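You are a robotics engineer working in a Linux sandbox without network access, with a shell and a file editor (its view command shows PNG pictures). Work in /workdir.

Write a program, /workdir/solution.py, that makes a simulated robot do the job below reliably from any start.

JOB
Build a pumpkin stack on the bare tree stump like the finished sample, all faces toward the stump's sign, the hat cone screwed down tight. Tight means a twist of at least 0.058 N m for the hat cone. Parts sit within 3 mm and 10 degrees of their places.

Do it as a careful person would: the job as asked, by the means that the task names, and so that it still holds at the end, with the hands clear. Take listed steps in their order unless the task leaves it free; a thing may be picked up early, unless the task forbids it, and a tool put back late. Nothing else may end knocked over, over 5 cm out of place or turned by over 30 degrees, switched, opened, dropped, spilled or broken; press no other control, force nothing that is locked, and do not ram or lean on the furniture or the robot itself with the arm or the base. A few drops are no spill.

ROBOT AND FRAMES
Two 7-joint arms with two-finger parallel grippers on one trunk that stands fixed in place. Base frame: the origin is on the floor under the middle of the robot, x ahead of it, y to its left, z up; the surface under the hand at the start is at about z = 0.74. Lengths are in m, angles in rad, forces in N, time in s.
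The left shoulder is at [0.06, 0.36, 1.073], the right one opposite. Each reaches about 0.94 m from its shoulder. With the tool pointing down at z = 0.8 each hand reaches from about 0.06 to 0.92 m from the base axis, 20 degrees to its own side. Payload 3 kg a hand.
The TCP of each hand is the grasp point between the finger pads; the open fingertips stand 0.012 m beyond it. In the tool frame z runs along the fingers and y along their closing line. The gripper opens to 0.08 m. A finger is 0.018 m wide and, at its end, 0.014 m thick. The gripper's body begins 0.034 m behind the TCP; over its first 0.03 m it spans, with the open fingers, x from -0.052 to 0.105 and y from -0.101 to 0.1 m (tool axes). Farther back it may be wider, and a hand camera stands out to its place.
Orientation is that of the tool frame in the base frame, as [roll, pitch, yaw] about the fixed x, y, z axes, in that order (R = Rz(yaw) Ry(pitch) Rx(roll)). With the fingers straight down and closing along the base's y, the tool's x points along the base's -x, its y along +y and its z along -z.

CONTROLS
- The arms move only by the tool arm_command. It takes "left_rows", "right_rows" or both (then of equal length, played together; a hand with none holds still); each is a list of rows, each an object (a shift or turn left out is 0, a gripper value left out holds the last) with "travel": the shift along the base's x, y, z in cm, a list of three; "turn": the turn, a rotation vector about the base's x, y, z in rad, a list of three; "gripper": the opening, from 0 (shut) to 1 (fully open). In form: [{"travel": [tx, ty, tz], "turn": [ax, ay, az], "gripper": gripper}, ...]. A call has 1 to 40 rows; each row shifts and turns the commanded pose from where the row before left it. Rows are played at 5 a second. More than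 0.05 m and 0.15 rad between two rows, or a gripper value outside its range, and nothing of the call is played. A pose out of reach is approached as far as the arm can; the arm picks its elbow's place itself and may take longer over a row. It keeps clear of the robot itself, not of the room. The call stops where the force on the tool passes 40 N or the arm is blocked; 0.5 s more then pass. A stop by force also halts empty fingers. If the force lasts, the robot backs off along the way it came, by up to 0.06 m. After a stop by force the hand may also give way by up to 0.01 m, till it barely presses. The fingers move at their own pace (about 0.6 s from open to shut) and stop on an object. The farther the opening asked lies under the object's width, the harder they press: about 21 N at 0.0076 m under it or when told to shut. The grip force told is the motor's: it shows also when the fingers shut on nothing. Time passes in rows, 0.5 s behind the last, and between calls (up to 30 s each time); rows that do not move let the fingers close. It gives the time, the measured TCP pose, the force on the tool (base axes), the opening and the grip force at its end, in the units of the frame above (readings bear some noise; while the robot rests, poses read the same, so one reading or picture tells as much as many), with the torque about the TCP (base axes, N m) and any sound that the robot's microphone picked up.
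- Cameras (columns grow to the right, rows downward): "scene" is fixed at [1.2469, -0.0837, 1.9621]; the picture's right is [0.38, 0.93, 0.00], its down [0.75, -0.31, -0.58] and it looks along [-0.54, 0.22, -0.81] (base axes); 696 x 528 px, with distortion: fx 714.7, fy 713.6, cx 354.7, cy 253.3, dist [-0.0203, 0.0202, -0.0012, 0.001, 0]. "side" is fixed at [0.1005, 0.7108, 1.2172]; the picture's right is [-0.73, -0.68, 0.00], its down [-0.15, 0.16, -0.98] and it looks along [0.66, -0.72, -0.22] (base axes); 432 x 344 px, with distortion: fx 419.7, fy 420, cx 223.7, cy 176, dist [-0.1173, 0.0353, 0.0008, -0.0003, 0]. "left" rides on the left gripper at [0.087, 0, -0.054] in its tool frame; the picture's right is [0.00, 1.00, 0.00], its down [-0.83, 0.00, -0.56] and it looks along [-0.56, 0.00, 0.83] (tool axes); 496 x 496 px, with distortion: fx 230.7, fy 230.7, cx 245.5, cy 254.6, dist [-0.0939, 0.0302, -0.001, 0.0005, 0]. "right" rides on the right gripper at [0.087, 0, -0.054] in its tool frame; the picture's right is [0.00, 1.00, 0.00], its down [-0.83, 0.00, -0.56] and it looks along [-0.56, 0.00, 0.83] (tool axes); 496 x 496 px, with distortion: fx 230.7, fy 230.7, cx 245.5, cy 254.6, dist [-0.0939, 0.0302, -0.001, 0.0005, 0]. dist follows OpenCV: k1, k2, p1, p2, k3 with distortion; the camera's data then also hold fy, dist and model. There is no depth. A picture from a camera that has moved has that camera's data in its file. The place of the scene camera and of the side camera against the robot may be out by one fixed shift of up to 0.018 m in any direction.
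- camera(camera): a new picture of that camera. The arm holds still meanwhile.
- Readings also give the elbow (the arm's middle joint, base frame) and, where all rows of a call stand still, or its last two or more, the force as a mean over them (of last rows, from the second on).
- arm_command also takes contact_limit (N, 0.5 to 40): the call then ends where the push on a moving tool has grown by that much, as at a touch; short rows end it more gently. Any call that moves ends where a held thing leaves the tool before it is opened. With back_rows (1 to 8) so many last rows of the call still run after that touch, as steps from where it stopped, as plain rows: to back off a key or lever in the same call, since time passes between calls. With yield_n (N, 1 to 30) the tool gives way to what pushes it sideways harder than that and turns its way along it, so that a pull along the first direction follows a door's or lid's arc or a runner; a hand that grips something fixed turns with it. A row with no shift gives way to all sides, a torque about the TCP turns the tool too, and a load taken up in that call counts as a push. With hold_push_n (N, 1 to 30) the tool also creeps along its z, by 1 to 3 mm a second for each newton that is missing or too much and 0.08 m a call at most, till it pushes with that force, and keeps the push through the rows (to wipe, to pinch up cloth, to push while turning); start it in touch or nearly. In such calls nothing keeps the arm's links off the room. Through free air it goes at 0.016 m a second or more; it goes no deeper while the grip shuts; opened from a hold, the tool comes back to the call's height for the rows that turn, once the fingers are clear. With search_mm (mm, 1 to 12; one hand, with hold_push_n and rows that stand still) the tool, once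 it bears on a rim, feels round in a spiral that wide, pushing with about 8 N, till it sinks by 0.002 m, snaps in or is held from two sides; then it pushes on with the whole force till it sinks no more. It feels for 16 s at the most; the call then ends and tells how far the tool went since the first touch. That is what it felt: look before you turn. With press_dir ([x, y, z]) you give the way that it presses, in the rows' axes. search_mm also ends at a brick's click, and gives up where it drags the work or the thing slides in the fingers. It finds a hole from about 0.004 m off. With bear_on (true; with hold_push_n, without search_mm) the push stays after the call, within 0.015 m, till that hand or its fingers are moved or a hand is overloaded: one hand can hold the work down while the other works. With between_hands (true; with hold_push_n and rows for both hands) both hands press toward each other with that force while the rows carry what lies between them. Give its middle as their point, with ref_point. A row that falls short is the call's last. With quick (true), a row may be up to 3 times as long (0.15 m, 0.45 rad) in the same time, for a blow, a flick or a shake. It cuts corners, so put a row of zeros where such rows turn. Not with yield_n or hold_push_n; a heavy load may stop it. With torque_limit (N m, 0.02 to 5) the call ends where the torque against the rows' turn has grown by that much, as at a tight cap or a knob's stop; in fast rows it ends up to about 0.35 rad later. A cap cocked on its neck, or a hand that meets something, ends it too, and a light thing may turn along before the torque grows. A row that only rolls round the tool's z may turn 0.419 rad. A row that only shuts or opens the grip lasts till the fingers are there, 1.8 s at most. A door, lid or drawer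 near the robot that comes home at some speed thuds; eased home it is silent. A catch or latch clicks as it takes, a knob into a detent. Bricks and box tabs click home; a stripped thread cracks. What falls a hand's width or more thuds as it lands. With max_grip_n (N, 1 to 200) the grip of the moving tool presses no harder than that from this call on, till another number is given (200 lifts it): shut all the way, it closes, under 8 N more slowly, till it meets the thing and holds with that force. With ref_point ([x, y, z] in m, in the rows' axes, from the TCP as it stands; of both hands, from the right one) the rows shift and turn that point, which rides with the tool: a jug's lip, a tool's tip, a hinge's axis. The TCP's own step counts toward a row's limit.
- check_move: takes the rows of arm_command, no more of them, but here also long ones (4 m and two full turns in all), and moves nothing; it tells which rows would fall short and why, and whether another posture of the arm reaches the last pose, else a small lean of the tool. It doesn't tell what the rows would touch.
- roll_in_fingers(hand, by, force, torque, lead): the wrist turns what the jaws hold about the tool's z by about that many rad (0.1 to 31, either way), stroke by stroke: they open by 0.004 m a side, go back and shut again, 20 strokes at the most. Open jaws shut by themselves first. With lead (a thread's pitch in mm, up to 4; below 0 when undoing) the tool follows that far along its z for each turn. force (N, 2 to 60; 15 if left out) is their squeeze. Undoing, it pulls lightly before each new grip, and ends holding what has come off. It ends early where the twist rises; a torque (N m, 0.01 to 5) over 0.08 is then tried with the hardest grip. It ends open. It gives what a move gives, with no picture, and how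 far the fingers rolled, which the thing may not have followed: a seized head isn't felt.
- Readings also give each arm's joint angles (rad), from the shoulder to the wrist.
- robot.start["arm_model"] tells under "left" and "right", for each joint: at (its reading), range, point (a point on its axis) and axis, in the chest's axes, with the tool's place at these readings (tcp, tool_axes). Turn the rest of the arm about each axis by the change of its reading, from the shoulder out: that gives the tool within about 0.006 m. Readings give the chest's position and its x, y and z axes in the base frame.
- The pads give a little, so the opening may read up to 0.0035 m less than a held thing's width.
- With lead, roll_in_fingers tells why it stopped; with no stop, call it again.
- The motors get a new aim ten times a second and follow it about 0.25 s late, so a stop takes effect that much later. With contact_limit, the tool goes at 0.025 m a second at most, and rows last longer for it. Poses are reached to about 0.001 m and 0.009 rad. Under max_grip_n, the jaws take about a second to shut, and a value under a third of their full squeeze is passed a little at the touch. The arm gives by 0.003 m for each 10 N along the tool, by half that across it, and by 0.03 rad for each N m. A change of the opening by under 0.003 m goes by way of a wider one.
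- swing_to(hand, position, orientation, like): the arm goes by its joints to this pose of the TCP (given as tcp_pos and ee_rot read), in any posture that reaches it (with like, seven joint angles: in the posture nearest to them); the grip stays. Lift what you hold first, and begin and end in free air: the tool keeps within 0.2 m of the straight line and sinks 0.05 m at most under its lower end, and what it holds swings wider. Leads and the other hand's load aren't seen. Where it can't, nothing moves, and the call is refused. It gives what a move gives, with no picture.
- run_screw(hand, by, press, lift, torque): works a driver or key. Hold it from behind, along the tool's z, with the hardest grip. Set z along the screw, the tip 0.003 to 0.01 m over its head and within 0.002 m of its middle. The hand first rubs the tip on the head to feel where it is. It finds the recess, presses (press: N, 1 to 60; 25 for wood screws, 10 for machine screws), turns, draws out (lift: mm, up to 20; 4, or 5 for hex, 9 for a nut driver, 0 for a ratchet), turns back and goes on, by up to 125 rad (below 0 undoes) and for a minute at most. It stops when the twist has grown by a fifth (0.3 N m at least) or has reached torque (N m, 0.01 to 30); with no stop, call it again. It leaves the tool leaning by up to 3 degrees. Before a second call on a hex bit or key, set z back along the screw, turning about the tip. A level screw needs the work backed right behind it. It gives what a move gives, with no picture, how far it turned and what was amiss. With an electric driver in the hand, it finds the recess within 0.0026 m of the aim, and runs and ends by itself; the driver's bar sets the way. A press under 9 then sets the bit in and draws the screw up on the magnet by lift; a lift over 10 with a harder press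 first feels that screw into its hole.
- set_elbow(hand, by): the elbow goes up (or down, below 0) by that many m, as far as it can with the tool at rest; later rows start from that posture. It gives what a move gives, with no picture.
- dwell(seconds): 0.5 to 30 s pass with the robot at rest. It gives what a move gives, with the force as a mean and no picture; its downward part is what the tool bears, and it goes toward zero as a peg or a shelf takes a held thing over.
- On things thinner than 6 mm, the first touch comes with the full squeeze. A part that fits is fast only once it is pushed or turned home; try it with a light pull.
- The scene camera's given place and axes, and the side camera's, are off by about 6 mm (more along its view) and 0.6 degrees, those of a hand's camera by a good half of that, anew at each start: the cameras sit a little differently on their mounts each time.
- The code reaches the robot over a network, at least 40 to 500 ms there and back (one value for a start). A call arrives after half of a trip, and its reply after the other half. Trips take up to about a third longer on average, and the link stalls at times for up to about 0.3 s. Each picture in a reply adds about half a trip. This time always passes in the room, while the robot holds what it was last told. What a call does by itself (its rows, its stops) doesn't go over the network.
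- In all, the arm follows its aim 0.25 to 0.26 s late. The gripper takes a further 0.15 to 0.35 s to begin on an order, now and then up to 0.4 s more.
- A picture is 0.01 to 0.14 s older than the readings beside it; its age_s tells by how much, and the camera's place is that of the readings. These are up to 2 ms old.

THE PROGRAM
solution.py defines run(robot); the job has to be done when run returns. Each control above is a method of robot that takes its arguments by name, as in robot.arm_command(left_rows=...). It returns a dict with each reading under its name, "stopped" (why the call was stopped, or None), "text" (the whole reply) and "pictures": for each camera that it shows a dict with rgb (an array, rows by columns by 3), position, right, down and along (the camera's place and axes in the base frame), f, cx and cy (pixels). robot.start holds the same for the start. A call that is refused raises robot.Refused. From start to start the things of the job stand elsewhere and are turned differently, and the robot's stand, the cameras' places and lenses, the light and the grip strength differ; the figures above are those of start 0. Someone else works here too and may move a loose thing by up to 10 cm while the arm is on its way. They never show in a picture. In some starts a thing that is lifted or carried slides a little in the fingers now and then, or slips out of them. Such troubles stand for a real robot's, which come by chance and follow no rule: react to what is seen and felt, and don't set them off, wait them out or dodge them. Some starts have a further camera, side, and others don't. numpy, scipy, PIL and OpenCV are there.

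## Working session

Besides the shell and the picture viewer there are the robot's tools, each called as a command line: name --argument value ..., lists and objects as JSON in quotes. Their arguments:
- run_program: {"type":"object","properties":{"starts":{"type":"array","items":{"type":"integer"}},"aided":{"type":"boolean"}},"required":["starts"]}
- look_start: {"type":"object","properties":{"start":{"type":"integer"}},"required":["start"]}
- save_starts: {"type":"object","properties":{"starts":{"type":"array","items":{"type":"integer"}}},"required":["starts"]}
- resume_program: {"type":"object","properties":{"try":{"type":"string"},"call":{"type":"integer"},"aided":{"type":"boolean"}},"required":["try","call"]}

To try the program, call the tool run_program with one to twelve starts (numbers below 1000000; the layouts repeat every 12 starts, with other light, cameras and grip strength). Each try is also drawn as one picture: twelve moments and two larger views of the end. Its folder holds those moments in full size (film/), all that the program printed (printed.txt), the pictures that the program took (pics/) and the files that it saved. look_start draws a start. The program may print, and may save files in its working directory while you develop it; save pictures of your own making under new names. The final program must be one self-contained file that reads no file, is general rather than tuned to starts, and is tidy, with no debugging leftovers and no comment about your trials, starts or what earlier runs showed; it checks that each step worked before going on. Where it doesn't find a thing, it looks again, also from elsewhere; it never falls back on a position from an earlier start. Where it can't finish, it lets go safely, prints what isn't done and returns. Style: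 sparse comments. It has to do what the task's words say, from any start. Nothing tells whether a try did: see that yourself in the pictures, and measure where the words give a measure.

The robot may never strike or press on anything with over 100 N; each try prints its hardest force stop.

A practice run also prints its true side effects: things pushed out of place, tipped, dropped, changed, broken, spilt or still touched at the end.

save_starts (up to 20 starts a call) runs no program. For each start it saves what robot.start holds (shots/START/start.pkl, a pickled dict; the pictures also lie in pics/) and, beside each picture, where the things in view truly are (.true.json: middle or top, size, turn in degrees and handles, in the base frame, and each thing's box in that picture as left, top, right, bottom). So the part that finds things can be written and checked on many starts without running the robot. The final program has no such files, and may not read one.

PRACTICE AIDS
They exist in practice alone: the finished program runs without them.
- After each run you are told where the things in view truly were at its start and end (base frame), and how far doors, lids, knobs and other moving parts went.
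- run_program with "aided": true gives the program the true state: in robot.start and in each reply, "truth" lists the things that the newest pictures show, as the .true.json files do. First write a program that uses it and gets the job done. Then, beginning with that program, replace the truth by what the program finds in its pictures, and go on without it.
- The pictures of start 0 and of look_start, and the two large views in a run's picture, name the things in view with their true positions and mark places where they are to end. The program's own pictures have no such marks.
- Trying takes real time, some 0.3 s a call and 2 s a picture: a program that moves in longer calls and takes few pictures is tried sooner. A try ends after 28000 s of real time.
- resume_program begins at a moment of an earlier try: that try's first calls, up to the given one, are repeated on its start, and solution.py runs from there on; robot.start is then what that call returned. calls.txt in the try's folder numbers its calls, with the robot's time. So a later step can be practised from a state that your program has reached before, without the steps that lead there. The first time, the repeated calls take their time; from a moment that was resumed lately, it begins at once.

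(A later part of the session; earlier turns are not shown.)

```bash
cd /workdir; cat src/c_view.py src/d_scene.py
```

```text
def past_hand(eye, points, width):
    """Whether points are seen past the fingers and the palm; all in the tool frame."""
    way = points - eye
    cut = eye + way * (eye[0] / np.maximum(-way[..., :1], 1e-6))
    finger = (cut[..., 2] < 0.024) & (abs(cut[..., 1]) > 0.44 * width - 0.002) & (abs(cut[..., 1]) < width / 2 + 0.036)
    return (points[..., 0] > 0.012) | ~(finger | (cut[..., 2] < -0.024))


def past_bulk(eye, points, bulk):
    way, centres = points - eye, bulk[:, :3] - eye
    along = unit(way) @ np.swapaxes(centres, -1, -2)
    nearest = np.clip(along, 0, norm(way)[..., None])
    return (dot(centres, centres)[..., None, :] + nearest * (nearest - 2 * along) > bulk[:, 3] ** 2).all(-1)


def painted(paint, colours):
    hue, saturation, _ = cv2.cvtColor(colours.reshape(1, -1, 3), cv2.COLOR_RGB2HSV)[0].T
    low, high, pale, rich, _ = PAINTS[paint]
    return ((hue >= low) & (hue <= high) & (saturation >= pale) & (saturation <= rich)).reshape(colours.shape[:-1])


class View:
    def __init__(self, picture, mount=np.zeros(6), tool=None, width=0.08):
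        self.rgb = cv2.GaussianBlur(picture["rgb"].astype(np.float32), (0, 0), 0.5)
        axes = Rot.from_matrix(np.c_[picture["right"], picture["down"], picture["along"]]).as_matrix()
        self.given, self.mount, self.tool, self.width = Frame(picture["position"], axes), mount, tool, width
        self.focus = np.array([picture["f"], picture.get("fy", picture["f"])])
        self.centre = np.array([picture["cx"], picture["cy"]])
        self.distortion = picture.get("dist", np.zeros(5))

    @property
    def eye(self):
        return self.given.nudged(self.mount)

    def project(self, points, mount_change=0):
        local = self.given.nudged(self.mount + mount_change).inner(points)
        x, y = (np.clip(local[..., k] / np.maximum(local[..., 2], 1e-4), -1.6, 1.6) for k in (0, 1))
        k1, k2, p1, p2, k3 = self.distortion
        r = np.minimum(x * x + y * y, 1.3 * dot(self.centre / self.focus, self.centre / self.focus))
        scale = 1 + r * (k1 + r * (k2 + r * k3)) + 2 * (p1 * y + p2 * x)
        return np.stack([x * scale + p2 * r, y * scale + p1 * r], -1) * self.focus + self.centre

    def sample(self, pixels):
        return cv2.remap(self.rgb, pixels.astype(np.float32), None, cv2.INTER_CUBIC, borderMode=cv2.BORDER_REPLICATE)

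    def colours(self, points):
        pixels = np.clip(self.project(points).round().astype(int), 0, np.array(self.rgb.shape[1::-1]) - 1)
        return self.rgb[pixels[..., 1], pixels[..., 0]]

    def sees(self, points, bulk=NO_BULK):
        pixels, eye = self.project(points), self.eye.at
        seen = ((pixels > 4) & (pixels < np.array(self.rgb.shape[1::-1]) - 5)).all(-1)
        if self.tool:
            seen &= past_hand(self.tool.inner(eye), self.tool.inner(points), self.width)
        return seen & past_bulk(eye, points, bulk)

    def match(self, thing, feet, bulk, axes):
        """For each foot: the share of the thing's rim that shows its paint inside and not outside."""
        shape = thing.painted @ axes.T
        ray = unit(feet + shape.mean(0) - self.eye.at)
        across = unit(np.cross(ray, UP))
        spokes = ring(1, 0, 16)[:, :2] @ np.stack([across, np.cross(ray, across)], 1)
        corners = shape[::2][np.argmax(spokes @ shape[::2].T, -1)]
        rim = feet[:, None] + (2 * corners + np.roll(corners, 1, 1) + np.roll(corners, -1, 1)) / 4
        inside, outside = self.colours(rim - 0.0035 * spokes), self.colours(rim + 0.0045 * spokes)
        edge = (inside - outside) @ thing.step > PAINTS[thing.paint][4] * inside.max(-1) + 3
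        return (painted(thing.paint, inside) & edge & self.sees(rim, bulk)).mean(1)

    def paint_share(self, thing, feet, axes, count):
        """For each foot: the share of points within the thing that show its paint."""
        probes = thing.painted[(np.arange(count) * 0.618 % 1 * len(thing.painted)).astype(int)]
        colours = self.colours(feet[..., None, :] + (0.8 * probes + 0.2 * thing.painted.mean(0)) @ axes.T)
        return (painted(thing.paint, colours) & ((colours.max(-1) < 140) | (thing.paint != "black"))).mean(-1)

    def search(self, thing, feet, bulk=NO_BULK, axes=np.eye(3)):
        likely = np.flatnonzero(self.paint_share(thing, feet, axes, 5) > 0.3)
        scores = np.zeros(len(feet))
        for k in range(0, len(likely), 1000):
            scores[likely[k:k + 1000]] = self.match(thing, feet[likely[k:k + 1000]], bulk, axes)
        return scores

    def trace(self, thing, bulk, reach):
        """Points of the thing's outlines, the pixels where their edges show, and the edges' normals."""
        found, covers = [], []
        for shape, step in reversed(thing.outlines):
            flat = self.project(thing.frame.outer(shape))
            order = cv2.convexHull(flat.astype(np.float32), returnPoints=False)[:, 0]
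            if len(order) < 3 or np.ptp(flat, axis=0).min() < 2.1 * reach:
                continue
            after = np.roll(order, -1)
            lengths, normals = norm(flat[after] - flat[order]), unit((flat[after] - flat[order])[:, ::-1] * [1, -1])
            ends = np.cumsum(lengths)
            stations = np.arange(0, ends[-1], max(1.5, ends[-1] / 80))
            side = np.searchsorted(ends, stations).clip(0, len(ends) - 1)
            left = ends[side] - stations
            points = shape[after[side]] + (shape[order] - shape[after])[side] * (left / lengths[side])[:, None]
            pixels, normal = self.project(thing.frame.outer(points)), normals[side]
            good = self.sees(thing.frame.outer(points), bulk) & thing.plain(points)
            if len(shape) < 10:
                good &= np.minimum(left, lengths[side] - left) > 1.5
            for cover, offsets in covers:
                good &= (pixels @ cover.T - offsets).max(1) > 2.5
            covers.append((normals, dot(flat[order], normals)))
            shifts = np.arange(-reach - 1.5, reach + 1.6, 0.5)
            profile = self.sample(pixels[:, None] + normal[:, None] * shifts[:, None]) @ step
            fall, shifts = profile[:, :-4] - profile[:, 4:], shifts[3:-3]
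            best = np.argmax(fall[:, 1:-1] * np.exp(-0.5 * (shifts / reach) ** 2), 1)
            before, peak, behind = (fall[np.arange(len(best)), best + k] for k in range(3))
            shift = shifts[best] + 0.25 * np.clip((before - behind) / np.minimum(before - 2 * peak + behind, -1e-6), -3, 3)
            found.append(np.c_[points, pixels + normal * shift[:, None], normal][good & (peak > 5)])
        return np.split(np.concatenate(found + [np.zeros((0, 7))]), [3, 5], 1)

    def front_votes(self, thing, frame, bulk):
        """Evidence for each whole degree of yaw that the face or sign is there, and how much was on view."""
        skin = frame.outer(thing.skin)
        normals = unit(np.cross(np.roll(skin, -1, 1) - np.roll(skin, 1, 1), np.gradient(skin, axis=0)))
        weight = sharpness(self.eye.at, skin, normals) * self.sees(skin, bulk) * (normals[..., 2] > -0.02)
        if not weight.any():
            return np.zeros((2, 360))
        marked = np.clip(thing.marked(self.sample(self.project(skin)), weight > 0), 0, 1)
        spectrum = np.fft.rfft([weight * (2 * marked - 1), weight]) * np.fft.rfft(thing.front).conj()
        return np.fft.irfft(spectrum.sum(1))


def sharpness(eye, points, normals):
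    way = eye - points
    return np.clip((dot(unit(way), normals) - 0.25) * 0.3 / np.maximum(norm(way), 0.15), 0, 1)


def fit(sights, modes, reaches):
    """Shift the camera's mount and the things until their outlines lie on the edges in the views.

    sights lists (thing, views, bulk that may hide it); each mode holds a twist, one standard
    deviation long, for the mount and for each thing.
    """
    def misses(step):
        mount, *twists = np.tensordot(step, modes, 1)
        return np.concatenate([dot(view.project(sights[k][0].frame.nudged(twists[k]).outer(points), mount) - pixels, normals)
                               for k, view, (points, pixels, normals) in edges])

    total, identity = np.zeros(len(modes)), np.eye(len(modes))
    for reach in reaches:
        edges = [(k, view, view.trace(thing, bulk, reach)) for k, (thing, views, bulk) in enumerate(sights) for view in views]
        step, miss = 0 * total, misses(0 * total)
        slopes = np.stack([(misses(0.01 * mode) - miss) / 0.01 for mode in identity], 1)
        for _ in range(10):
            weighted = slopes.T / (1 + ((miss + slopes @ step) / (0.25 * reach)) ** 2)
            step = -np.linalg.solve(weighted @ slopes + identity, weighted @ miss + total)
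        total += step
        mount, *twists = np.tensordot(step, modes, 1)
        for _, view, _ in edges[:1]:
            view.mount += mount
        for (thing, _, _), twist in zip(sights, twists):
            thing.frame = thing.frame.nudged(twist)


NEARBY = grid(np.linspace(-0.009, 0.009, 7), np.linspace(-0.009, 0.009, 7), [0])
ALONG_TABLE = 0.01 * np.eye(6)[:2]


def peak(spots, scores):
    best = spots[np.argmax(scores)]
    return spots[(scores >= 0.95 * scores.max()) & (norm(spots - best) < 0.015)].mean(0)


def patch(centre, half, step=0.003):
    return centre + grid(np.arange(-half, half, step), np.arange(-half, half, step), [0])


def fit_alone(thing, views, bulk, twists, reaches):
    fit([(thing, views, bulk)], np.stack([np.zeros_like(twists), twists], 1), reaches)


def locate(thing, views, spots, bulk, needed):
    """Put the thing where and as the views show it best, if they show it well enough."""
    found, lying = False, thing.tilt
    for tilt, yaw in thing.rests(60 if isinstance(thing, Pumpkin) else 15):
        thing.lay(tilt)
        scores = np.mean([view.search(thing, spots, bulk, turned(UP * yaw)) for view in views], 0)
        if scores.max() > needed:
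            thing.frame = Frame(peak(spots, scores)).facing(yaw)
            found, lying, needed = True, tilt, scores.max() + 0.04 * (not tilt)
    thing.lay(lying)
    return found


def fit_on_table(thing, views, bulk, reaches):
    fit_alone(thing, views, bulk, np.r_[ALONG_TABLE, [np.r_[0, 0, 0, 0.3 * np.sin(thing.tilt) * UP]]], reaches)


def read_rest(pumpkin, views, bulk):
    """Lay a fallen pumpkin in the way that brings its outline closest to the edges in the views."""
    trials, at = [], pumpkin.frame.at
    for tilt, yaw in pumpkin.rests(45):
        pumpkin.lay(tilt)
        pumpkin.frame = Frame(at).facing(yaw)
        fit_on_table(pumpkin, views, bulk, (7, 4, 3, 2))
        traces = [(view, *view.trace(pumpkin, bulk, 4)) for view in views]
        misses = [dot(view.project(pumpkin.frame.outer(points)) - pixels, normals) for view, points, pixels, normals in traces]
        trials.append((np.exp(-np.concatenate(misses + [[1]]) ** 2).mean() + 0.03 * (not tilt), tilt, pumpkin.frame))
    _, tilt, pumpkin.frame = max(trials, key=lambda trial: trial[0])
    pumpkin.lay(tilt)


def read_sign(stump, bulk):
    votes, shown = sum(view.front_votes(stump, stump.frame, bulk) for view in stump.views)
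    best = np.argmax(votes)
    near = votes[(best + np.arange(-10, 11)) % 360]
    if votes[best] > max(0.1, 0.55 * shown[best]) and near[10] - max(near[0], near[-1]) > 0.02:
        between = 0.5 * (near[9] - near[11]) / (near[9] - 2 * near[10] + near[11] - 1e-9)
        stump.frame, stump.front_known = stump.frame.facing(stump.frame.yaw + np.radians(best + between)), True


def read_hole(part, bulk):
    """Turn the part so that its square hole lies as in the views; False if the hole does not show."""
    corners, rim = 0, part.frame.outer(ring(0.0052, part.height, 360))
    for view in part.views:
        shade = view.sample(view.project(rim)[None])[0] @ part.outlines[-1][1]
        # From straight above, the bright table shows through the hole.
        if view.sees(rim, bulk).all() and 0.5 < unit(view.eye.at - rim[0])[2] < (0.94 if isinstance(part, Pumpkin) else 1):
            corners -= (shade * np.exp(4j * ROUND)).mean()
    if abs(corners) > 2:
        part.frame = part.frame.facing(part.frame.yaw + np.angle(corners) / 4)
    return abs(corners) > 2


def face_side(pumpkin, views, bulk, by_exclusion=False):
    """Quarter turns from the pumpkin's x to the side with the eyes, or None if the views leave it open."""
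    votes, shown = sum(view.front_votes(pumpkin, pumpkin.frame, bulk) for view in views)[:, ::90]
    second, best = np.argsort(votes)[-2:]
    seen = votes[best] > max(0.15, 0.25 * shown[best], 3 * votes[second])
    blank = (votes < np.minimum(-0.15, -0.7 * shown)).sum()
    return best if seen or by_exclusion and blank == 3 and votes[best] > -0.01 else None


def read_face(pumpkin, bulk):
    side = face_side(pumpkin, pumpkin.views, bulk, by_exclusion=not pumpkin.fallen)
    if side is not None:
        pumpkin.frame, pumpkin.front_known = pumpkin.frame.facing(pumpkin.frame.yaw + side * TAU / 4), True


def read_top(pumpkin, bulk):
    """Tell a fallen pumpkin's top from its foot by its face, if that shows."""
    body = pumpkin.frame @ pumpkin.rest
    ways = [sum(view.front_votes(pumpkin, way, bulk) for view in pumpkin.views) for way in (body, body @ pumpkin.flip)]
    as_laid, flipped = [(votes / (shown + 0.2)).max() for votes, shown in ways]
    pumpkin.top_known = abs(as_laid - flipped) > 0.27
    if pumpkin.top_known and flipped > as_laid:
        pumpkin.frame = pumpkin.frame.facing(pumpkin.frame.yaw + np.pi)
        pumpkin.lay(np.pi - pumpkin.tilt)


def in_hand(part, view, hold):
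    """Where a held part shows in the tool frame, given where it was last."""
    part.frame, tool = view.tool @ hold, hold.inverse()
    slides = np.c_[tool.axes.T * [[0.002], [0.0005], [0.002]], np.zeros((3, 3))]
    turns = [0.03 * np.r_[np.cross(tool.at, tool.axes[:, 1]), tool.axes[:, 1]], np.r_[0, 0, 0, 0.1 * UP]]
    fit_alone(part, [view], NO_BULK, slides, (16, 10, 6))
    fit_alone(part, [view], NO_BULK, np.r_[slides, turns], (4, 2.5, 2))
    return view.tool.inverse() @ part.frame


class Scene:
    def __init__(self):
        self.stump, self.parts = Stump(), make_parts()
        self.brim, self.cone = self.parts[-2:]
        self.sample = stacked([self.stump] + self.parts)
        self.loose, self.held, self.built = [self.stump] + self.parts, [], []
        self.centre = self.spots = self.sides = self.wall = None

    def assign(self, thing, group):
        for old in (self.loose, self.held, self.built):
            if thing in old:
                old.remove(thing)
        group.append(thing)
        thing.views = []

    def lose(self, thing):
        self.assign(thing, self.loose)
        thing.front_known = False
        if thing is self.stump:
            thing.frame = Frame([*thing.frame.at[:2], self.centre[2]])
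        else:
            thing.frame, thing.fallen = None, True

    def bulk(self, *without):
        for part in self.built:
            part.frame = self.stump.frame and self.stump.frame @ Frame(UP * part.seat)
        return bulk_of(t for t in [self.sample] + self.loose + self.held + self.built if t not in without)

    def margin(self, points):
        return (self.sides[:, 3] - points @ self.sides[:, :3].T).min(-1)

    def room(self, thing, spots):
        others = [t for t in [self.sample] + self.loose if t.frame and t is not thing]
        return np.min([norm(spots - t.frame.at) - t.radius for t in others] + [np.ones(spots.shape[:-1])], 0) - thing.radius

    def find_roughly(self, views, spots):
        """Place the work area from how large the coloured things look."""
        places = []
        for view, thing in itertools.product(views, [self.stump] + self.parts[:-1]):
            if locate(thing, [view], spots, NO_BULK, 0.8):
                fit_alone(thing, [view], NO_BULK, 0.1 * np.eye(6)[:3], (5, 3, 2))
                places.append(thing.frame.at)
                thing.frame = None
        if len(places) > 1:
            middle = np.median(places, 0)
            self.centre = np.r_[np.mean([p for p in places if norm(p - middle) < 0.3] + [middle], 0)[:2], middle[2]]
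        return len(places) > 1

    def find_table(self, views, shoulders):
        """Fit a rectangle to the bright top; the side with plaster beyond it stands at the wall."""
        angles, reach = ROUND[::2], np.arange(0.05, 0.34, 0.004)
        out, aside = heading(angles)[:, None, None], np.linspace(-0.11, 0.11, 23)[:, None, None]
        points = self.centre + out * reach[:, None] + np.cross(UP, out) * aside
        steps = 0
        for view in views:
            light = np.log(view.colours(points)[..., 0] + 30)
            bright = view.sees(points) & (light > np.median(light[..., :20]) - 0.5)
            steps += (np.clip(light[..., :-2] - light[..., 2:], -0.1, 0.15) * bright[..., :-2]).mean(1)
        four = np.argmax(steps.max(1).reshape(4, -1).sum(0)) + np.arange(4) * 45
        normals, spans = heading(angles[four]), reach[1:-1][steps[four].argmax(1)]
        self.sides = np.c_[normals, normals @ self.centre + spans]
        self.centre = self.centre + spans @ normals / 2
        spots = patch(self.centre, 0.3)
        self.spots = spots[self.margin(spots) > 0]

        def plaster(side):
            plane = grid([side[3] - side[:3] @ self.centre + 0.04], np.linspace(-0.15, 0.15, 9), [0, 0.03, 0.06, 0.09])
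            plane = Frame(self.centre).facing(bearing(side)).outer(plane)
            hits = sum((painted("plaster", view.colours(plane)) & view.sees(plane)).sum() for view in views)
            return hits / (sum(view.sees(plane).sum() for view in views) + 5)

        far = [side for side in self.sides if (shoulders @ side[:3] < side[3]).all()]
        self.wall = max(far, key=plaster) + [0, 0, 0, 0.02]

    def find_sample(self, views):
        """The sample stands where several of its layers show on one axis."""
        spots = patch(self.centre, 0.4)
        spots = spots[self.room(self.sample, spots) > -0.01]
        layers = np.array([[view.search(t, spots + UP * t.seat) for t in [self.stump] + self.parts[:-1] if not t.tilt]
                           for view in views])
        scores = (layers.sum(1) - layers.max(1)).max(0)
        if scores.max() > 0.8:
            self.sample.frame, self.sample.views = Frame(peak(spots, scores)), []
        return scores.max() > 0.8

    def open_share(self, thing):
        """How much of its rim a thing can show past what is stacked on it."""
        return 0.65 if thing is self.sample or thing is self.stump and self.built else 1

    def in_place(self, thing, view):
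        """True if the view shows the thing where it was, False if it shows that place empty, else None."""
        bulk, share = self.bulk(thing, *self.built * (thing is self.stump)), self.open_share(thing)
        shown = view.sees(thing.frame.outer(thing.painted), bulk).mean()
        if view.match(thing, thing.frame.at + NEARBY, bulk, thing.frame.axes).max() > share * max(0.4, 0.55 * shown):
            return True
        return False if shown > 0.75 else None

    def track(self, view):
        for thing in self.loose + [self.sample]:
            there = bool(thing.frame) and self.in_place(thing, view)
            if there:
                thing.views.append(view)
            elif thing is not self.sample:
                spots = self.spots[self.room(thing, self.spots) > -0.008]
                needed = self.open_share(thing) * (0.9 if there is None else 0.7)
                if locate(thing, [view], spots, self.bulk(thing, *self.built * (thing is self.stump)), needed):
                    thing.views, thing.front_known = [view], False
                elif there is not None:
                    thing.views = []
            elif there is not None:
                self.find_sample([view])

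    def calibrate(self):
        """Fit the camera's seat on the hand and the table's height along with all places."""
        things = [t for t in [self.sample] + self.loose if t.frame]
        modes = np.zeros((7 + 2 * len(things), 1 + len(things), 6))
        modes[:6, 0] = np.diag([0.004] * 3 + [0.008] * 3)
        modes[6, 1:, 2] = 0.02
        for k in range(len(things)):
            modes[7 + 2 * k:9 + 2 * k, 1 + k] = ALONG_TABLE
        fit([(t, [] if t.fallen else t.views, self.bulk(t)) for t in things], modes, (7, 4, 2.5, 2))
        self.centre[2] = self.spots[:, 2] = self.sample.frame.at[2]

    def refine(self, thing):
        bulk = self.bulk(thing)
        if thing.fallen:
            locate(thing, thing.views[-4:], patch(thing.frame.at, 0.024), bulk, 0)
            thing.front_known = False
            if isinstance(thing, Pumpkin):
                read_rest(thing, thing.views[-4:], bulk)
        if thing is self.stump:
            spots, others = patch(thing.frame.at, 0.03), self.bulk(thing, *self.built)
            layers = [thing.bark, thing] + self.built
            scores = sum(thing.views[-1].search(layer, spots + UP * layer.seat, others) for layer in layers)
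            thing.frame = Frame(peak(spots, scores), thing.frame.axes)
        fit_on_table(thing, thing.views[-1:], bulk, (7, 4, 2))
        latest = thing.frame
        fit_on_table(thing, thing.views[-6:], bulk, (4, 2))
        if norm(thing.views[-1].project(latest.at) - thing.views[-1].project(thing.frame.at)) > 2:
            thing.frame, thing.views = latest, thing.views[-1:]
        if thing.fallen and isinstance(thing, Pumpkin):
            read_top(thing, bulk)
        if thing is self.stump:
            read_sign(thing, bulk)
        elif thing is self.cone or thing.tilt:
            thing.front_known = True
        elif thing is self.brim:
            thing.front_known |= read_hole(thing, bulk)
        elif read_hole(thing, bulk) and thing.top_known:
            read_face(thing, bulk)

    def height_off_seat(self, part, view):
        """How far the stack's top part shows above the rest; infinite if it does not show there."""
        bulk, rest = self.bulk(self.stump, *self.built), stacked([self.stump] + self.built[:-1])
        if view.paint_share(part, part.frame.at, part.frame.axes, 60) < 0.45:
            return np.inf
        rest.frame, modes = self.stump.frame, np.zeros((6, 3, 6))
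        modes[:3, 1:, :3] = 0.002 * np.eye(3)[:, None]
        modes[3:, 2, :3] = np.diag([0.0002, 0.0002, 0.005])
        fit([(rest, [view], np.r_[bulk, bulk_of([part])]), (part, [view], bulk)], modes, (8, 4, 2))
        return part.frame.at[2] - rest.frame.at[2] - part.seat

    def faces_sign(self, part, view):
        bulk = self.bulk(self.stump, *self.built)
        return not (isinstance(part, Pumpkin) and face_side(part, [view], bulk))
```

```bash
cd /workdir; cat src/e_arm.py src/f_plan.py
```

```text
STILL = {"travel": [0, 0, 0]}
SPARE_REACH = 0.008


def tool_axes(pose):
    out, lean = heading(pose[..., 3]), pose[..., 4:5]
    x = out * np.cos(lean) + UP * np.sin(lean)
    z = out * np.sin(lean) - UP * np.cos(lean)
    return np.stack([x, np.cross(z, x), z], -1)


def pose_of(tool):
    return np.r_[tool.at, bearing(tool.axes[:, 1]) + np.pi / 2, np.arctan2(tool.axes[2, 0], -tool.axes[2, 2])]


def raised(pose, by):
    return pose + np.multiply.outer(by, [0, 0, 1, 0, 0])


def path_through(poses, step, turn_step):
    return np.concatenate([np.linspace(a, b, int(max(norm((b - a)[:3]) / step, norm((b - a)[3:]) / turn_step)) + 2)[1:]
                           for a, b in zip(poses, poses[1:])])


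class Arm:
    """Poses are (x, y, z, bearing of the camera's side, lean of the fingers toward that side)."""

    def __init__(self, robot, side):
        self.robot, self.side, self.state = robot, side, robot.start
        model = robot.start["arm_model"][side]
        points, axes = np.array(model["point"]), np.array(model["axis"])
        self.shoulder = points[0] + robot.start["chest position"]
        self.mirror = np.sign(axes[0, 2])
        self.limits = np.array(model["range"])
        upper, fore = points[3] - points[0], points[4] - points[3]
        self.upper, self.fore = norm(upper), norm(fore)
        self.upper_kink = np.arccos(abs(unit(upper) @ axes[2]))
        self.fore_kink = np.arccos(abs(unit(fore) @ axes[4]))
        self.crank = norm(np.cross(points[6] - points[5], axes[6]))
        self.hand = abs((model["tcp"] - points[5]) @ axes[6])
        self.gripped, self.aim = 0.0, self.frame()
        self.sync()

    def read(self, name):
        return np.array(self.state[f"{self.side}_{name}"])

    def frame(self):
        return Frame(self.read("tcp_pos"), Rot.from_euler("xyz", self.read("ee_rot")).as_matrix())

    def sync(self, share=1.0):
        """Take over a share of the measured error, which the next move then makes up for."""
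        error = self.aim.inverse() @ self.frame()
        self.aim = self.aim.nudged(share * np.r_[error.at, Rot.from_matrix(error.axes).as_rotvec()])
        self.pose = self.unwind(pose_of(self.aim))

    def unwind(self, pose):
        pose = np.array(pose, float)
        middle = bearing(pose[..., :3] - self.shoulder) + np.pi - self.mirror * self.limits[6].mean()
        pose[..., 3] = middle + wrap(pose[..., 3] - middle)
        return pose

    def posture(self, pose):
        """Elbow-up joint angles, the reach left over, and the wrist's links as capsules."""
        axes = tool_axes(pose)
        z = axes[..., 2]
        flange = pose[..., :3] - self.hand * z
        forearm = unit(flange - self.shoulder)
        for _ in range(6):
            crank = unit(forearm - dot(forearm, z)[..., None] * z)
            wrist = flange - self.crank * crank
            way = wrist - self.shoulder
            span, out = norm(way), heading(bearing(way))
            rise, gap = np.arcsin(way[..., 2] / span), self.upper**2 - self.fore**2
            lift = np.arccos(np.clip((span**2 + gap) / (2 * span * self.upper), -1, 1)) + self.upper_kink
            dip = np.arccos(np.clip((span**2 - gap) / (2 * span * self.fore), -1, 1)) + self.fore_kink
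            forearm = out * np.cos(rise - dip)[..., None] + UP * np.sin(rise - dip)[..., None]
        elbow_axis, wrist_axis = np.cross(UP, out), unit(np.cross(forearm, z))
        roll = np.arctan2(dot(np.cross(elbow_axis, wrist_axis), forearm), dot(elbow_axis, wrist_axis))
        level = bearing(pose[..., :3] - self.shoulder) + np.pi - pose[..., 3]
        spin = level + wrap(np.arctan2(dot(crank, axes[..., 1]), -dot(crank, axes[..., 0])) - level)
        joints = np.stack([self.mirror * bearing(way), np.pi / 2 - rise - lift, 0 * span, lift + dip,
                           self.mirror * roll, np.arccos(dot(forearm, z)), self.mirror * spin], -1)
        aside = self.mirror * wrist_axis
        links = [(flange - 0.05 * z, flange + 0.08 * z, 0.048), (flange, wrist, 0.052),
                 (wrist, wrist + 0.08 * aside, 0.058),
                 (wrist + 0.08 * aside, wrist + 0.05 * aside - 0.2 * forearm, 0.054),
                 (wrist - 0.2 * forearm, wrist - 0.38 * forearm, 0.07)]
        return joints, self.upper + self.fore - span, links

    def reaches(self, pose):
        joints, slack, _ = self.posture(pose)
        inside = (joints > self.limits[:, 0] + 0.2) & (joints < self.limits[:, 1] - 0.2)
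        return inside.all(-1) & (slack > SPARE_REACH - 0.001) & (joints[..., 5] > 0.35)

    def drawn_in(self, pose):
        pose = np.array(pose, float)
        for _ in range(3):
            short = np.maximum(SPARE_REACH - self.posture(pose)[1], 0)
            pose[..., :3] -= heading(bearing(pose[..., :3] - self.shoulder)) * short[..., None]
        return pose

    def play(self, rows, **options):
        try:
            self.state = self.robot.arm_command(**{f"{self.side}_rows": rows}, **options)
        except self.robot.Refused as refusal:
            self.sync()
            raise Setback(f"a move was refused: {refusal}") from refusal
        pushing = "hold_push_n" in options
        arrived = not self.state["stopped"] and (pushing or norm(self.read("tcp_pos") - self.aim.at) < 0.008)
        self.sync(0.7 if arrived and not pushing else 1)
        if self.read("width") < self.gripped / 2:
            self.gripped = 0.0
            raise Setback("the fingers have lost their hold")
        return arrived

    def move(self, *goals, step=0.03, turn_step=0.135, **options):
        rows = []
        for pose in path_through([self.pose, *goals], step, turn_step):
            last, self.aim = self.aim, Frame(pose[:3], tool_axes(pose))
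            turn = Rot.from_matrix(self.aim.axes @ last.axes.T).as_rotvec()
            rows.append({"travel": (100 * (self.aim.at - last.at)).tolist(), "turn": turn.tolist()})
            if len(rows) == 39:
                if not self.play(rows, **options):
                    return False
                rows = []
        return self.play(rows + [STILL], **options)

    def settle(self, goal, height=0.012):
        """Come down on the goal in steps, each making up for the errors of those before."""
        return all(self.move(pose, step=0.005, contact_limit=4) for pose in raised(goal, [height, 0.008, 0.004, 0]))

    def open(self, width):
        self.gripped = 0.0
        self.play([{"gripper": float(min(width / 0.08, 1))}, STILL, STILL])

    def squeeze(self, force=200):
        return self.play([{"gripper": 0}, STILL, STILL], max_grip_n=force)

    def shut_on(self, width):
        if self.squeeze() and abs(self.read("width") - width) < 0.004:
            self.gripped = width
        return bool(self.gripped)

    def twist(self, angle):
        """Turn clockwise about the vertical and return the moment that resists."""
        self.aim = Frame(self.aim.at, turned(-angle * UP) @ self.aim.axes)
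        self.play([{"turn": [0, 0, -angle]}, STILL])
        return self.read("moment")[2]


LEANS = np.array([0, 0.14, -0.14, 0.28, -0.28, 0.4, -0.4, 0.52, 0.64, 0.76, 0.88])
ROLL_LEAN = 0.85
TRAVEL_HEIGHT = 0.25
GAP = 0.006
# How far the stud may reach up between the fingers before it meets the palm.
FINGER_DEPTH = 0.031


def hand_boxes(width):
    """Low and high corners, in the tool frame, of the fingers, the body and the camera."""
    y = width / 2
    finger = np.array([[(-0.009, y, -0.012), (0.009, y + 0.016, 0.012)],
                       [(-0.011, y, -0.034), (0.011, y + 0.027, -0.012)]])
    body = [[(-0.022, -0.102, -0.064), (0.022, 0.102, -0.034)], [(-0.033, -0.105, -0.155), (0.033, 0.105, -0.064)],
            [(-0.052, -0.022, -0.085), (0, 0.022, -0.04)], [(0, -0.008, -0.095), (0.08, 0.008, -0.055)],
            [(0.068, -0.016, -0.074), (0.106, 0.016, -0.036)]]
    return np.r_[finger, np.sort(finger * [1, -1, 1], 1), body]


def jaw_width(thing):
    return min(thing.grip_width + 0.024, 0.08)


class Planner:
    def __init__(self, arm, scene):
        self.arm, self.scene, self.gap = arm, scene, GAP
        self.random = np.random.default_rng(0)

    def obstacles(self, *without):
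        scene = self.scene
        return scene.bulk(*without, *scene.held, *(scene.built if scene.stump in without else []))

    def clearance(self, poses, width, bulk, load=0.0):
        """Distance of the hand, its load and the wrist from things, table and wall; -1 out of reach."""
        at, axes = poses[..., :3], tool_axes(poses)
        wall, level = self.scene.wall, self.scene.centre[2]
        local = (bulk[:, :3] - at[..., None, :]) @ axes
        gaps = [np.where(self.arm.reaches(poses), 1, -1)]
        for k, (low, high) in enumerate(hand_boxes(width)):
            corners = at[..., None, :] + grid(*zip(low, high)) @ np.swapaxes(axes, -1, -2)
            gaps.append((norm(local - np.clip(local, low, high)) - bulk[:, 3]).min(-1))
            gaps.append(wall[3] - (corners @ wall[:3]).max(-1))
            if k > 3:
                gaps.append(3 * (corners[..., 2].min(-1) - level) - 2 * GAP)
        for start, end, radius in self.arm.posture(poses)[2] + [(at, at - 0.005 * UP, load)]:
            way, offsets = (end - start)[..., None, :], bulk[:, :3] - start[..., None, :]
            along = np.clip(dot(offsets, way) / dot(way, way), 0, 1)[..., None]
            gaps.append((norm(offsets - along * way) - bulk[:, 3]).min(-1) - radius)
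            gaps.append(wall[3] - np.maximum(start @ wall[:3], end @ wall[:3]) - radius)
        return np.min(gaps, 0)

    def ascent(self, poses):
        rise = np.maximum(self.scene.centre[2] + TRAVEL_HEIGHT - poses[..., 2], 0)
        return self.arm.drawn_in([raised(poses, share * rise) for share in (0.15, 0.35, 0.55, 0.75, 1)])

    def access(self, poses, width, bulk, load=0.0):
        gaps = self.clearance(poses, width, bulk, load)
        free = gaps > 0
        if free.any():
            gaps[free] = np.minimum(gaps[free], self.clearance(self.ascent(poses[free]), width, bulk, load).min(0))
        return gaps

    def route(self, goal, width, load):
        """Waypoints up and across to a high goal: straight, or by way of a turn far from the wall."""
        up = self.ascent(self.arm.pose)
        start = up[-1]
        hub = self.scene.centre + UP * (TRAVEL_HEIGHT + 0.03) - 0.06 * self.scene.wall[:3]
        for lift, detour in itertools.product((0, 0.05), ([], [np.r_[hub, start[3:]], np.r_[hub, goal[3:]]])):
            stops = [start, *raised(np.array([start, *detour, goal]), lift), goal]
            path = self.arm.drawn_in([start, *path_through(stops, 0.025, 0.13)])
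            gaps = self.clearance(path, width, self.obstacles(), load)
            if gaps[np.argmax(gaps > 0):].min() > 0:
                return np.r_[up, path[1:]]
        raise Setback("there is no free way for the arm")

    def cost(self, poses, thing, *without):
        gaps = self.access(poses, jaw_width(thing), self.obstacles(thing, *without), min(thing.radius, 0.028) - GAP)
        return np.where(gaps > self.gap, abs(poses[..., 4]) + 40 * np.maximum(0.025 - gaps, 0), np.inf)

    def holds(self, thing, feet, bearings, leans):
        bearings, leans = np.broadcast_arrays(bearings, leans)
        over_a_ledge = thing in (self.scene.brim, self.scene.stump) and not thing.tilt
        at = feet + UP * (thing.grip_height + 0.004 * over_a_ledge * np.minimum(abs(leans), 0.6)[..., None])
        return self.arm.unwind(np.concatenate([at, bearings[..., None], leans[..., None]], -1))

    def threading_cost(self, part, poses):
        """Cost of poses that hold the part at its seat, with the straight way down the post."""
        top = raised(poses, STUD_TOP + 0.005 - part.seat)
        low = raised(poses, np.maximum(self.scene.centre[2] + STUD_TOP - FINGER_DEPTH - poses[..., 2], 0))
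        return np.where(self.arm.reaches(top), self.cost(low, part, self.scene.stump), np.inf)

    def grasp(self, thing, *without, for_use=False):
        """The best grasp; for use, one that also lets the thing be threaded on or, if it lies, rolled upright."""
        leans = [LEANS.min()] if for_use and thing.tilt else LEANS
        poses = self.holds(thing, thing.frame.at, *grid(ROUND[::5], leans).T)
        costs = self.cost(poses, thing, *without)
        if 0 < thing.tilt < np.pi:
            skew = abs(wrap(poses[:, 3] - thing.frame.yaw, TAU if for_use and thing.top_known else np.pi))
            costs += np.where(skew < (0.15 if for_use and thing is self.scene.cone else 0.55), 3 * skew, np.inf)
        poses, costs = poses[np.isfinite(costs)], costs[np.isfinite(costs)]
        if for_use and len(poses) and not thing.tilt:
            stump = self.scene.stump.frame
            bearings = poses[:, 3:4] + stump.yaw - thing.frame.yaw + thing.twins
            seated = [self.holds(thing, stump.at + UP * thing.seat, bearings + play, poses[:, 4:]) for play in (-0.1, 0.1)]
            costs += np.maximum(*(self.threading_cost(thing, poses) for poses in seated)).min(1)
            costs += 0.1 * abs(wrap(poses[:, 3] - thing.frame.yaw, TAU / len(thing.twins)))
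        return poses[np.argmin(costs)] if np.isfinite(costs).any() else None

    def places(self, thing, grasp):
        """Free places where a thing so grasped can be set down, the handiest first."""
        scene, before = self.scene, thing.frame
        spots = patch(np.r_[before.at[:2], scene.centre[2]], 0.3, 0.015)
        spots = spots[(scene.margin(spots) > 0.05) & (scene.room(thing, spots) > 0.015)]
        if thing is scene.stump:
            spots = spots[scene.room(thing, np.linspace(before.at, spots, 12)[1:]).min(0) > 0.003]
            order, turns = np.argsort(norm(spots - before.at)), np.zeros(1)
        else:
            upright = self.holds(thing, spots[:, None], np.tile(ROUND[::30], (len(spots), 1)), 0)
            handy = (self.clearance(upright, jaw_width(thing), scene.bulk(thing)) > 0.015).mean(1)
            handy += 5 * np.minimum(scene.room(thing, spots), 0.05)
            order, turns = np.argsort(norm(spots - before.at) - handy)[:30], wrap(ROUND[::30])
        poses = self.holds(thing, spots[order, None], np.tile(grasp[3] + turns, (len(order), 1)), grasp[4])
        costs = self.cost(poses, thing) + 0.05 * abs(turns)
        return [Frame(spot).facing(before.yaw + turns[k]) for spot, row in zip(spots[order], costs)
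                for k in np.argsort(row)[:np.isfinite(row).sum()]]

    def shift(self, thing, wanted):
        """The thing, a grasp on it and a new place for it, after which wanted() holds, if possible with room to spare."""
        before, grasp = thing.frame, self.grasp(thing)
        places = [] if grasp is None else self.places(thing, grasp)
        try:
            for self.gap, thing.frame in itertools.product((1.7 * GAP, GAP), places):
                if wanted():
                    return thing, grasp, thing.frame
        finally:
            thing.frame, self.gap = before, GAP
        return None

    def graspable(self, thing, *without, for_use=False):
        return self.grasp(thing, *without, for_use=for_use) is not None

    def uncover(self, thing, depth=1):
        """A shift of another thing that helps to bring this one within reach."""
        others = sorted((t for t in self.scene.loose if t.frame and t is not thing), key=lambda t: t.radius)
        for first, *rest in [*itertools.permutations(others, 1), *itertools.permutations(others, 2)]:
            if self.graspable(thing, first, *rest) and not self.graspable(thing, *rest):
                plan = self.shift(first, lambda: self.graspable(thing, *rest)) or depth and self.uncover(first, depth - 1)
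                if plan:
                    return plan
        return None

    def make_way(self, part):
        def usable():
            return self.graspable(part, for_use=True)

        yaw = part.frame.yaw
        if not self.graspable(part):
            plan = self.uncover(part)
        elif not part.front_known:
            plan = self.shift(part, lambda: abs(wrap(part.frame.yaw - yaw)) > 1.5)
        else:
            plan = self.shift(part, usable) or self.shift(self.scene.stump, usable) or self.shift(part, lambda: True)
        if not plan:
            raise Setback(f"the {part.name} cannot be reached")
        return plan

    def rolling_way(self, part, length):
        """Start and end of a free way on which the held part is rolled away from the camera's side."""
        spots = patch(self.scene.centre, 0.15, 0.02)
        starts = self.holds(part, spots[:, None] + 0.008 * UP, np.tile(ROUND[::15], (len(spots), 1)), ROLL_LEAN).reshape(-1, 5)
        poses = np.stack([starts] * 3)
        poses[..., :3] -= np.multiply.outer([0, length, length / 2], heading(starts[:, 3]))
        margins = self.scene.margin(poses[..., :3])
        costs = np.where(margins > 0.045, self.cost(poses, part) - 8 * margins.clip(0, 0.1), np.inf).max(0)
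        if not np.isfinite(costs).any():
            raise Setback(f"there is no room to roll the {part.name} upright")
        return poses[:2, np.argmin(costs)]

    def viewpoint(self, eye, things, points, normals, weights, width, load):
        """A pose from which the hand's camera, at eye in the tool frame, sees the points on the things well."""
        count, middle = 1500, points.mean(0)
        draw = self.random.uniform([0, 0.5, 0.13, -0.6, -0.45], [TAU, 1.3, 0.33, 0.6, 0.6], (count, 5))
        around, rise, distance, skew, lean = draw.T
        eyes = middle + (heading(around) * np.cos(rise)[:, None] + UP * np.sin(rise)[:, None]) * distance[:, None]
        poses = np.c_[eyes, around + skew, lean]
        axes = tool_axes(poses)
        poses[:, :3] -= axes @ eye.at
        poses = self.arm.unwind(poses)
        framed = np.concatenate([t.frame.outer(ring(t.radius, z, 8)) for t in things for z in (0, t.height)])
        local = (framed - poses[:, None, :3]) @ axes
        ahead = eye.inner(local)
        shown = past_hand(eye.at, local, width) & past_bulk(eye.at, local, np.array([[0, 0, 0, 1.2 * load]]))
        shown &= abs(ahead[..., :2]).max(-1) < 0.85 * ahead[..., 2]
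        worth = (sharpness(eyes[:, None], points, normals).clip(0, 0.5) * weights + 0.01) * shown.mean(1)[:, None] ** 6
        good = np.flatnonzero(shown.any(1) & self.arm.reaches(poses))
        good = good[self.access(poses[good], width, self.obstacles(), load) > 0.02]
        others = self.scene.bulk(*things, *self.scene.held, *self.scene.built)
        effort = 1 + 0.05 * abs(poses[:, 3] - self.arm.pose[3]) + 0.2 * abs(lean) - (poses[:, 2] - middle[2])
        scores = [worth[k] @ past_bulk(eyes[k], points, others) / effort[k] for k in good]
        return poses[good[np.argmax(scores)]] if len(good) else None

    def stroke(self):
        """Start and end of the longest clockwise turn round the cone, as upright as may be."""
        best, most, cone = None, 0, self.scene.cone
        for lean in LEANS:
            poses = self.holds(cone, self.scene.stump.frame.at + UP * cone.seat, ROUND[::5], lean)
            poses = poses[np.argsort(poses[:, 3])]
            runs, count = ndimage.label(self.threading_cost(cone, poses) < abs(lean) + 0.6)
            for run in range(1, count + 1):
                worth = ((runs == run).sum() - 6) / (1 + 3 * abs(lean))
                if worth > most:
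                    best, most = poses[runs == run][[-1, 0]], worth
        if best is None:
            raise Setback("there is no room to turn the hat cone")
        return best
```

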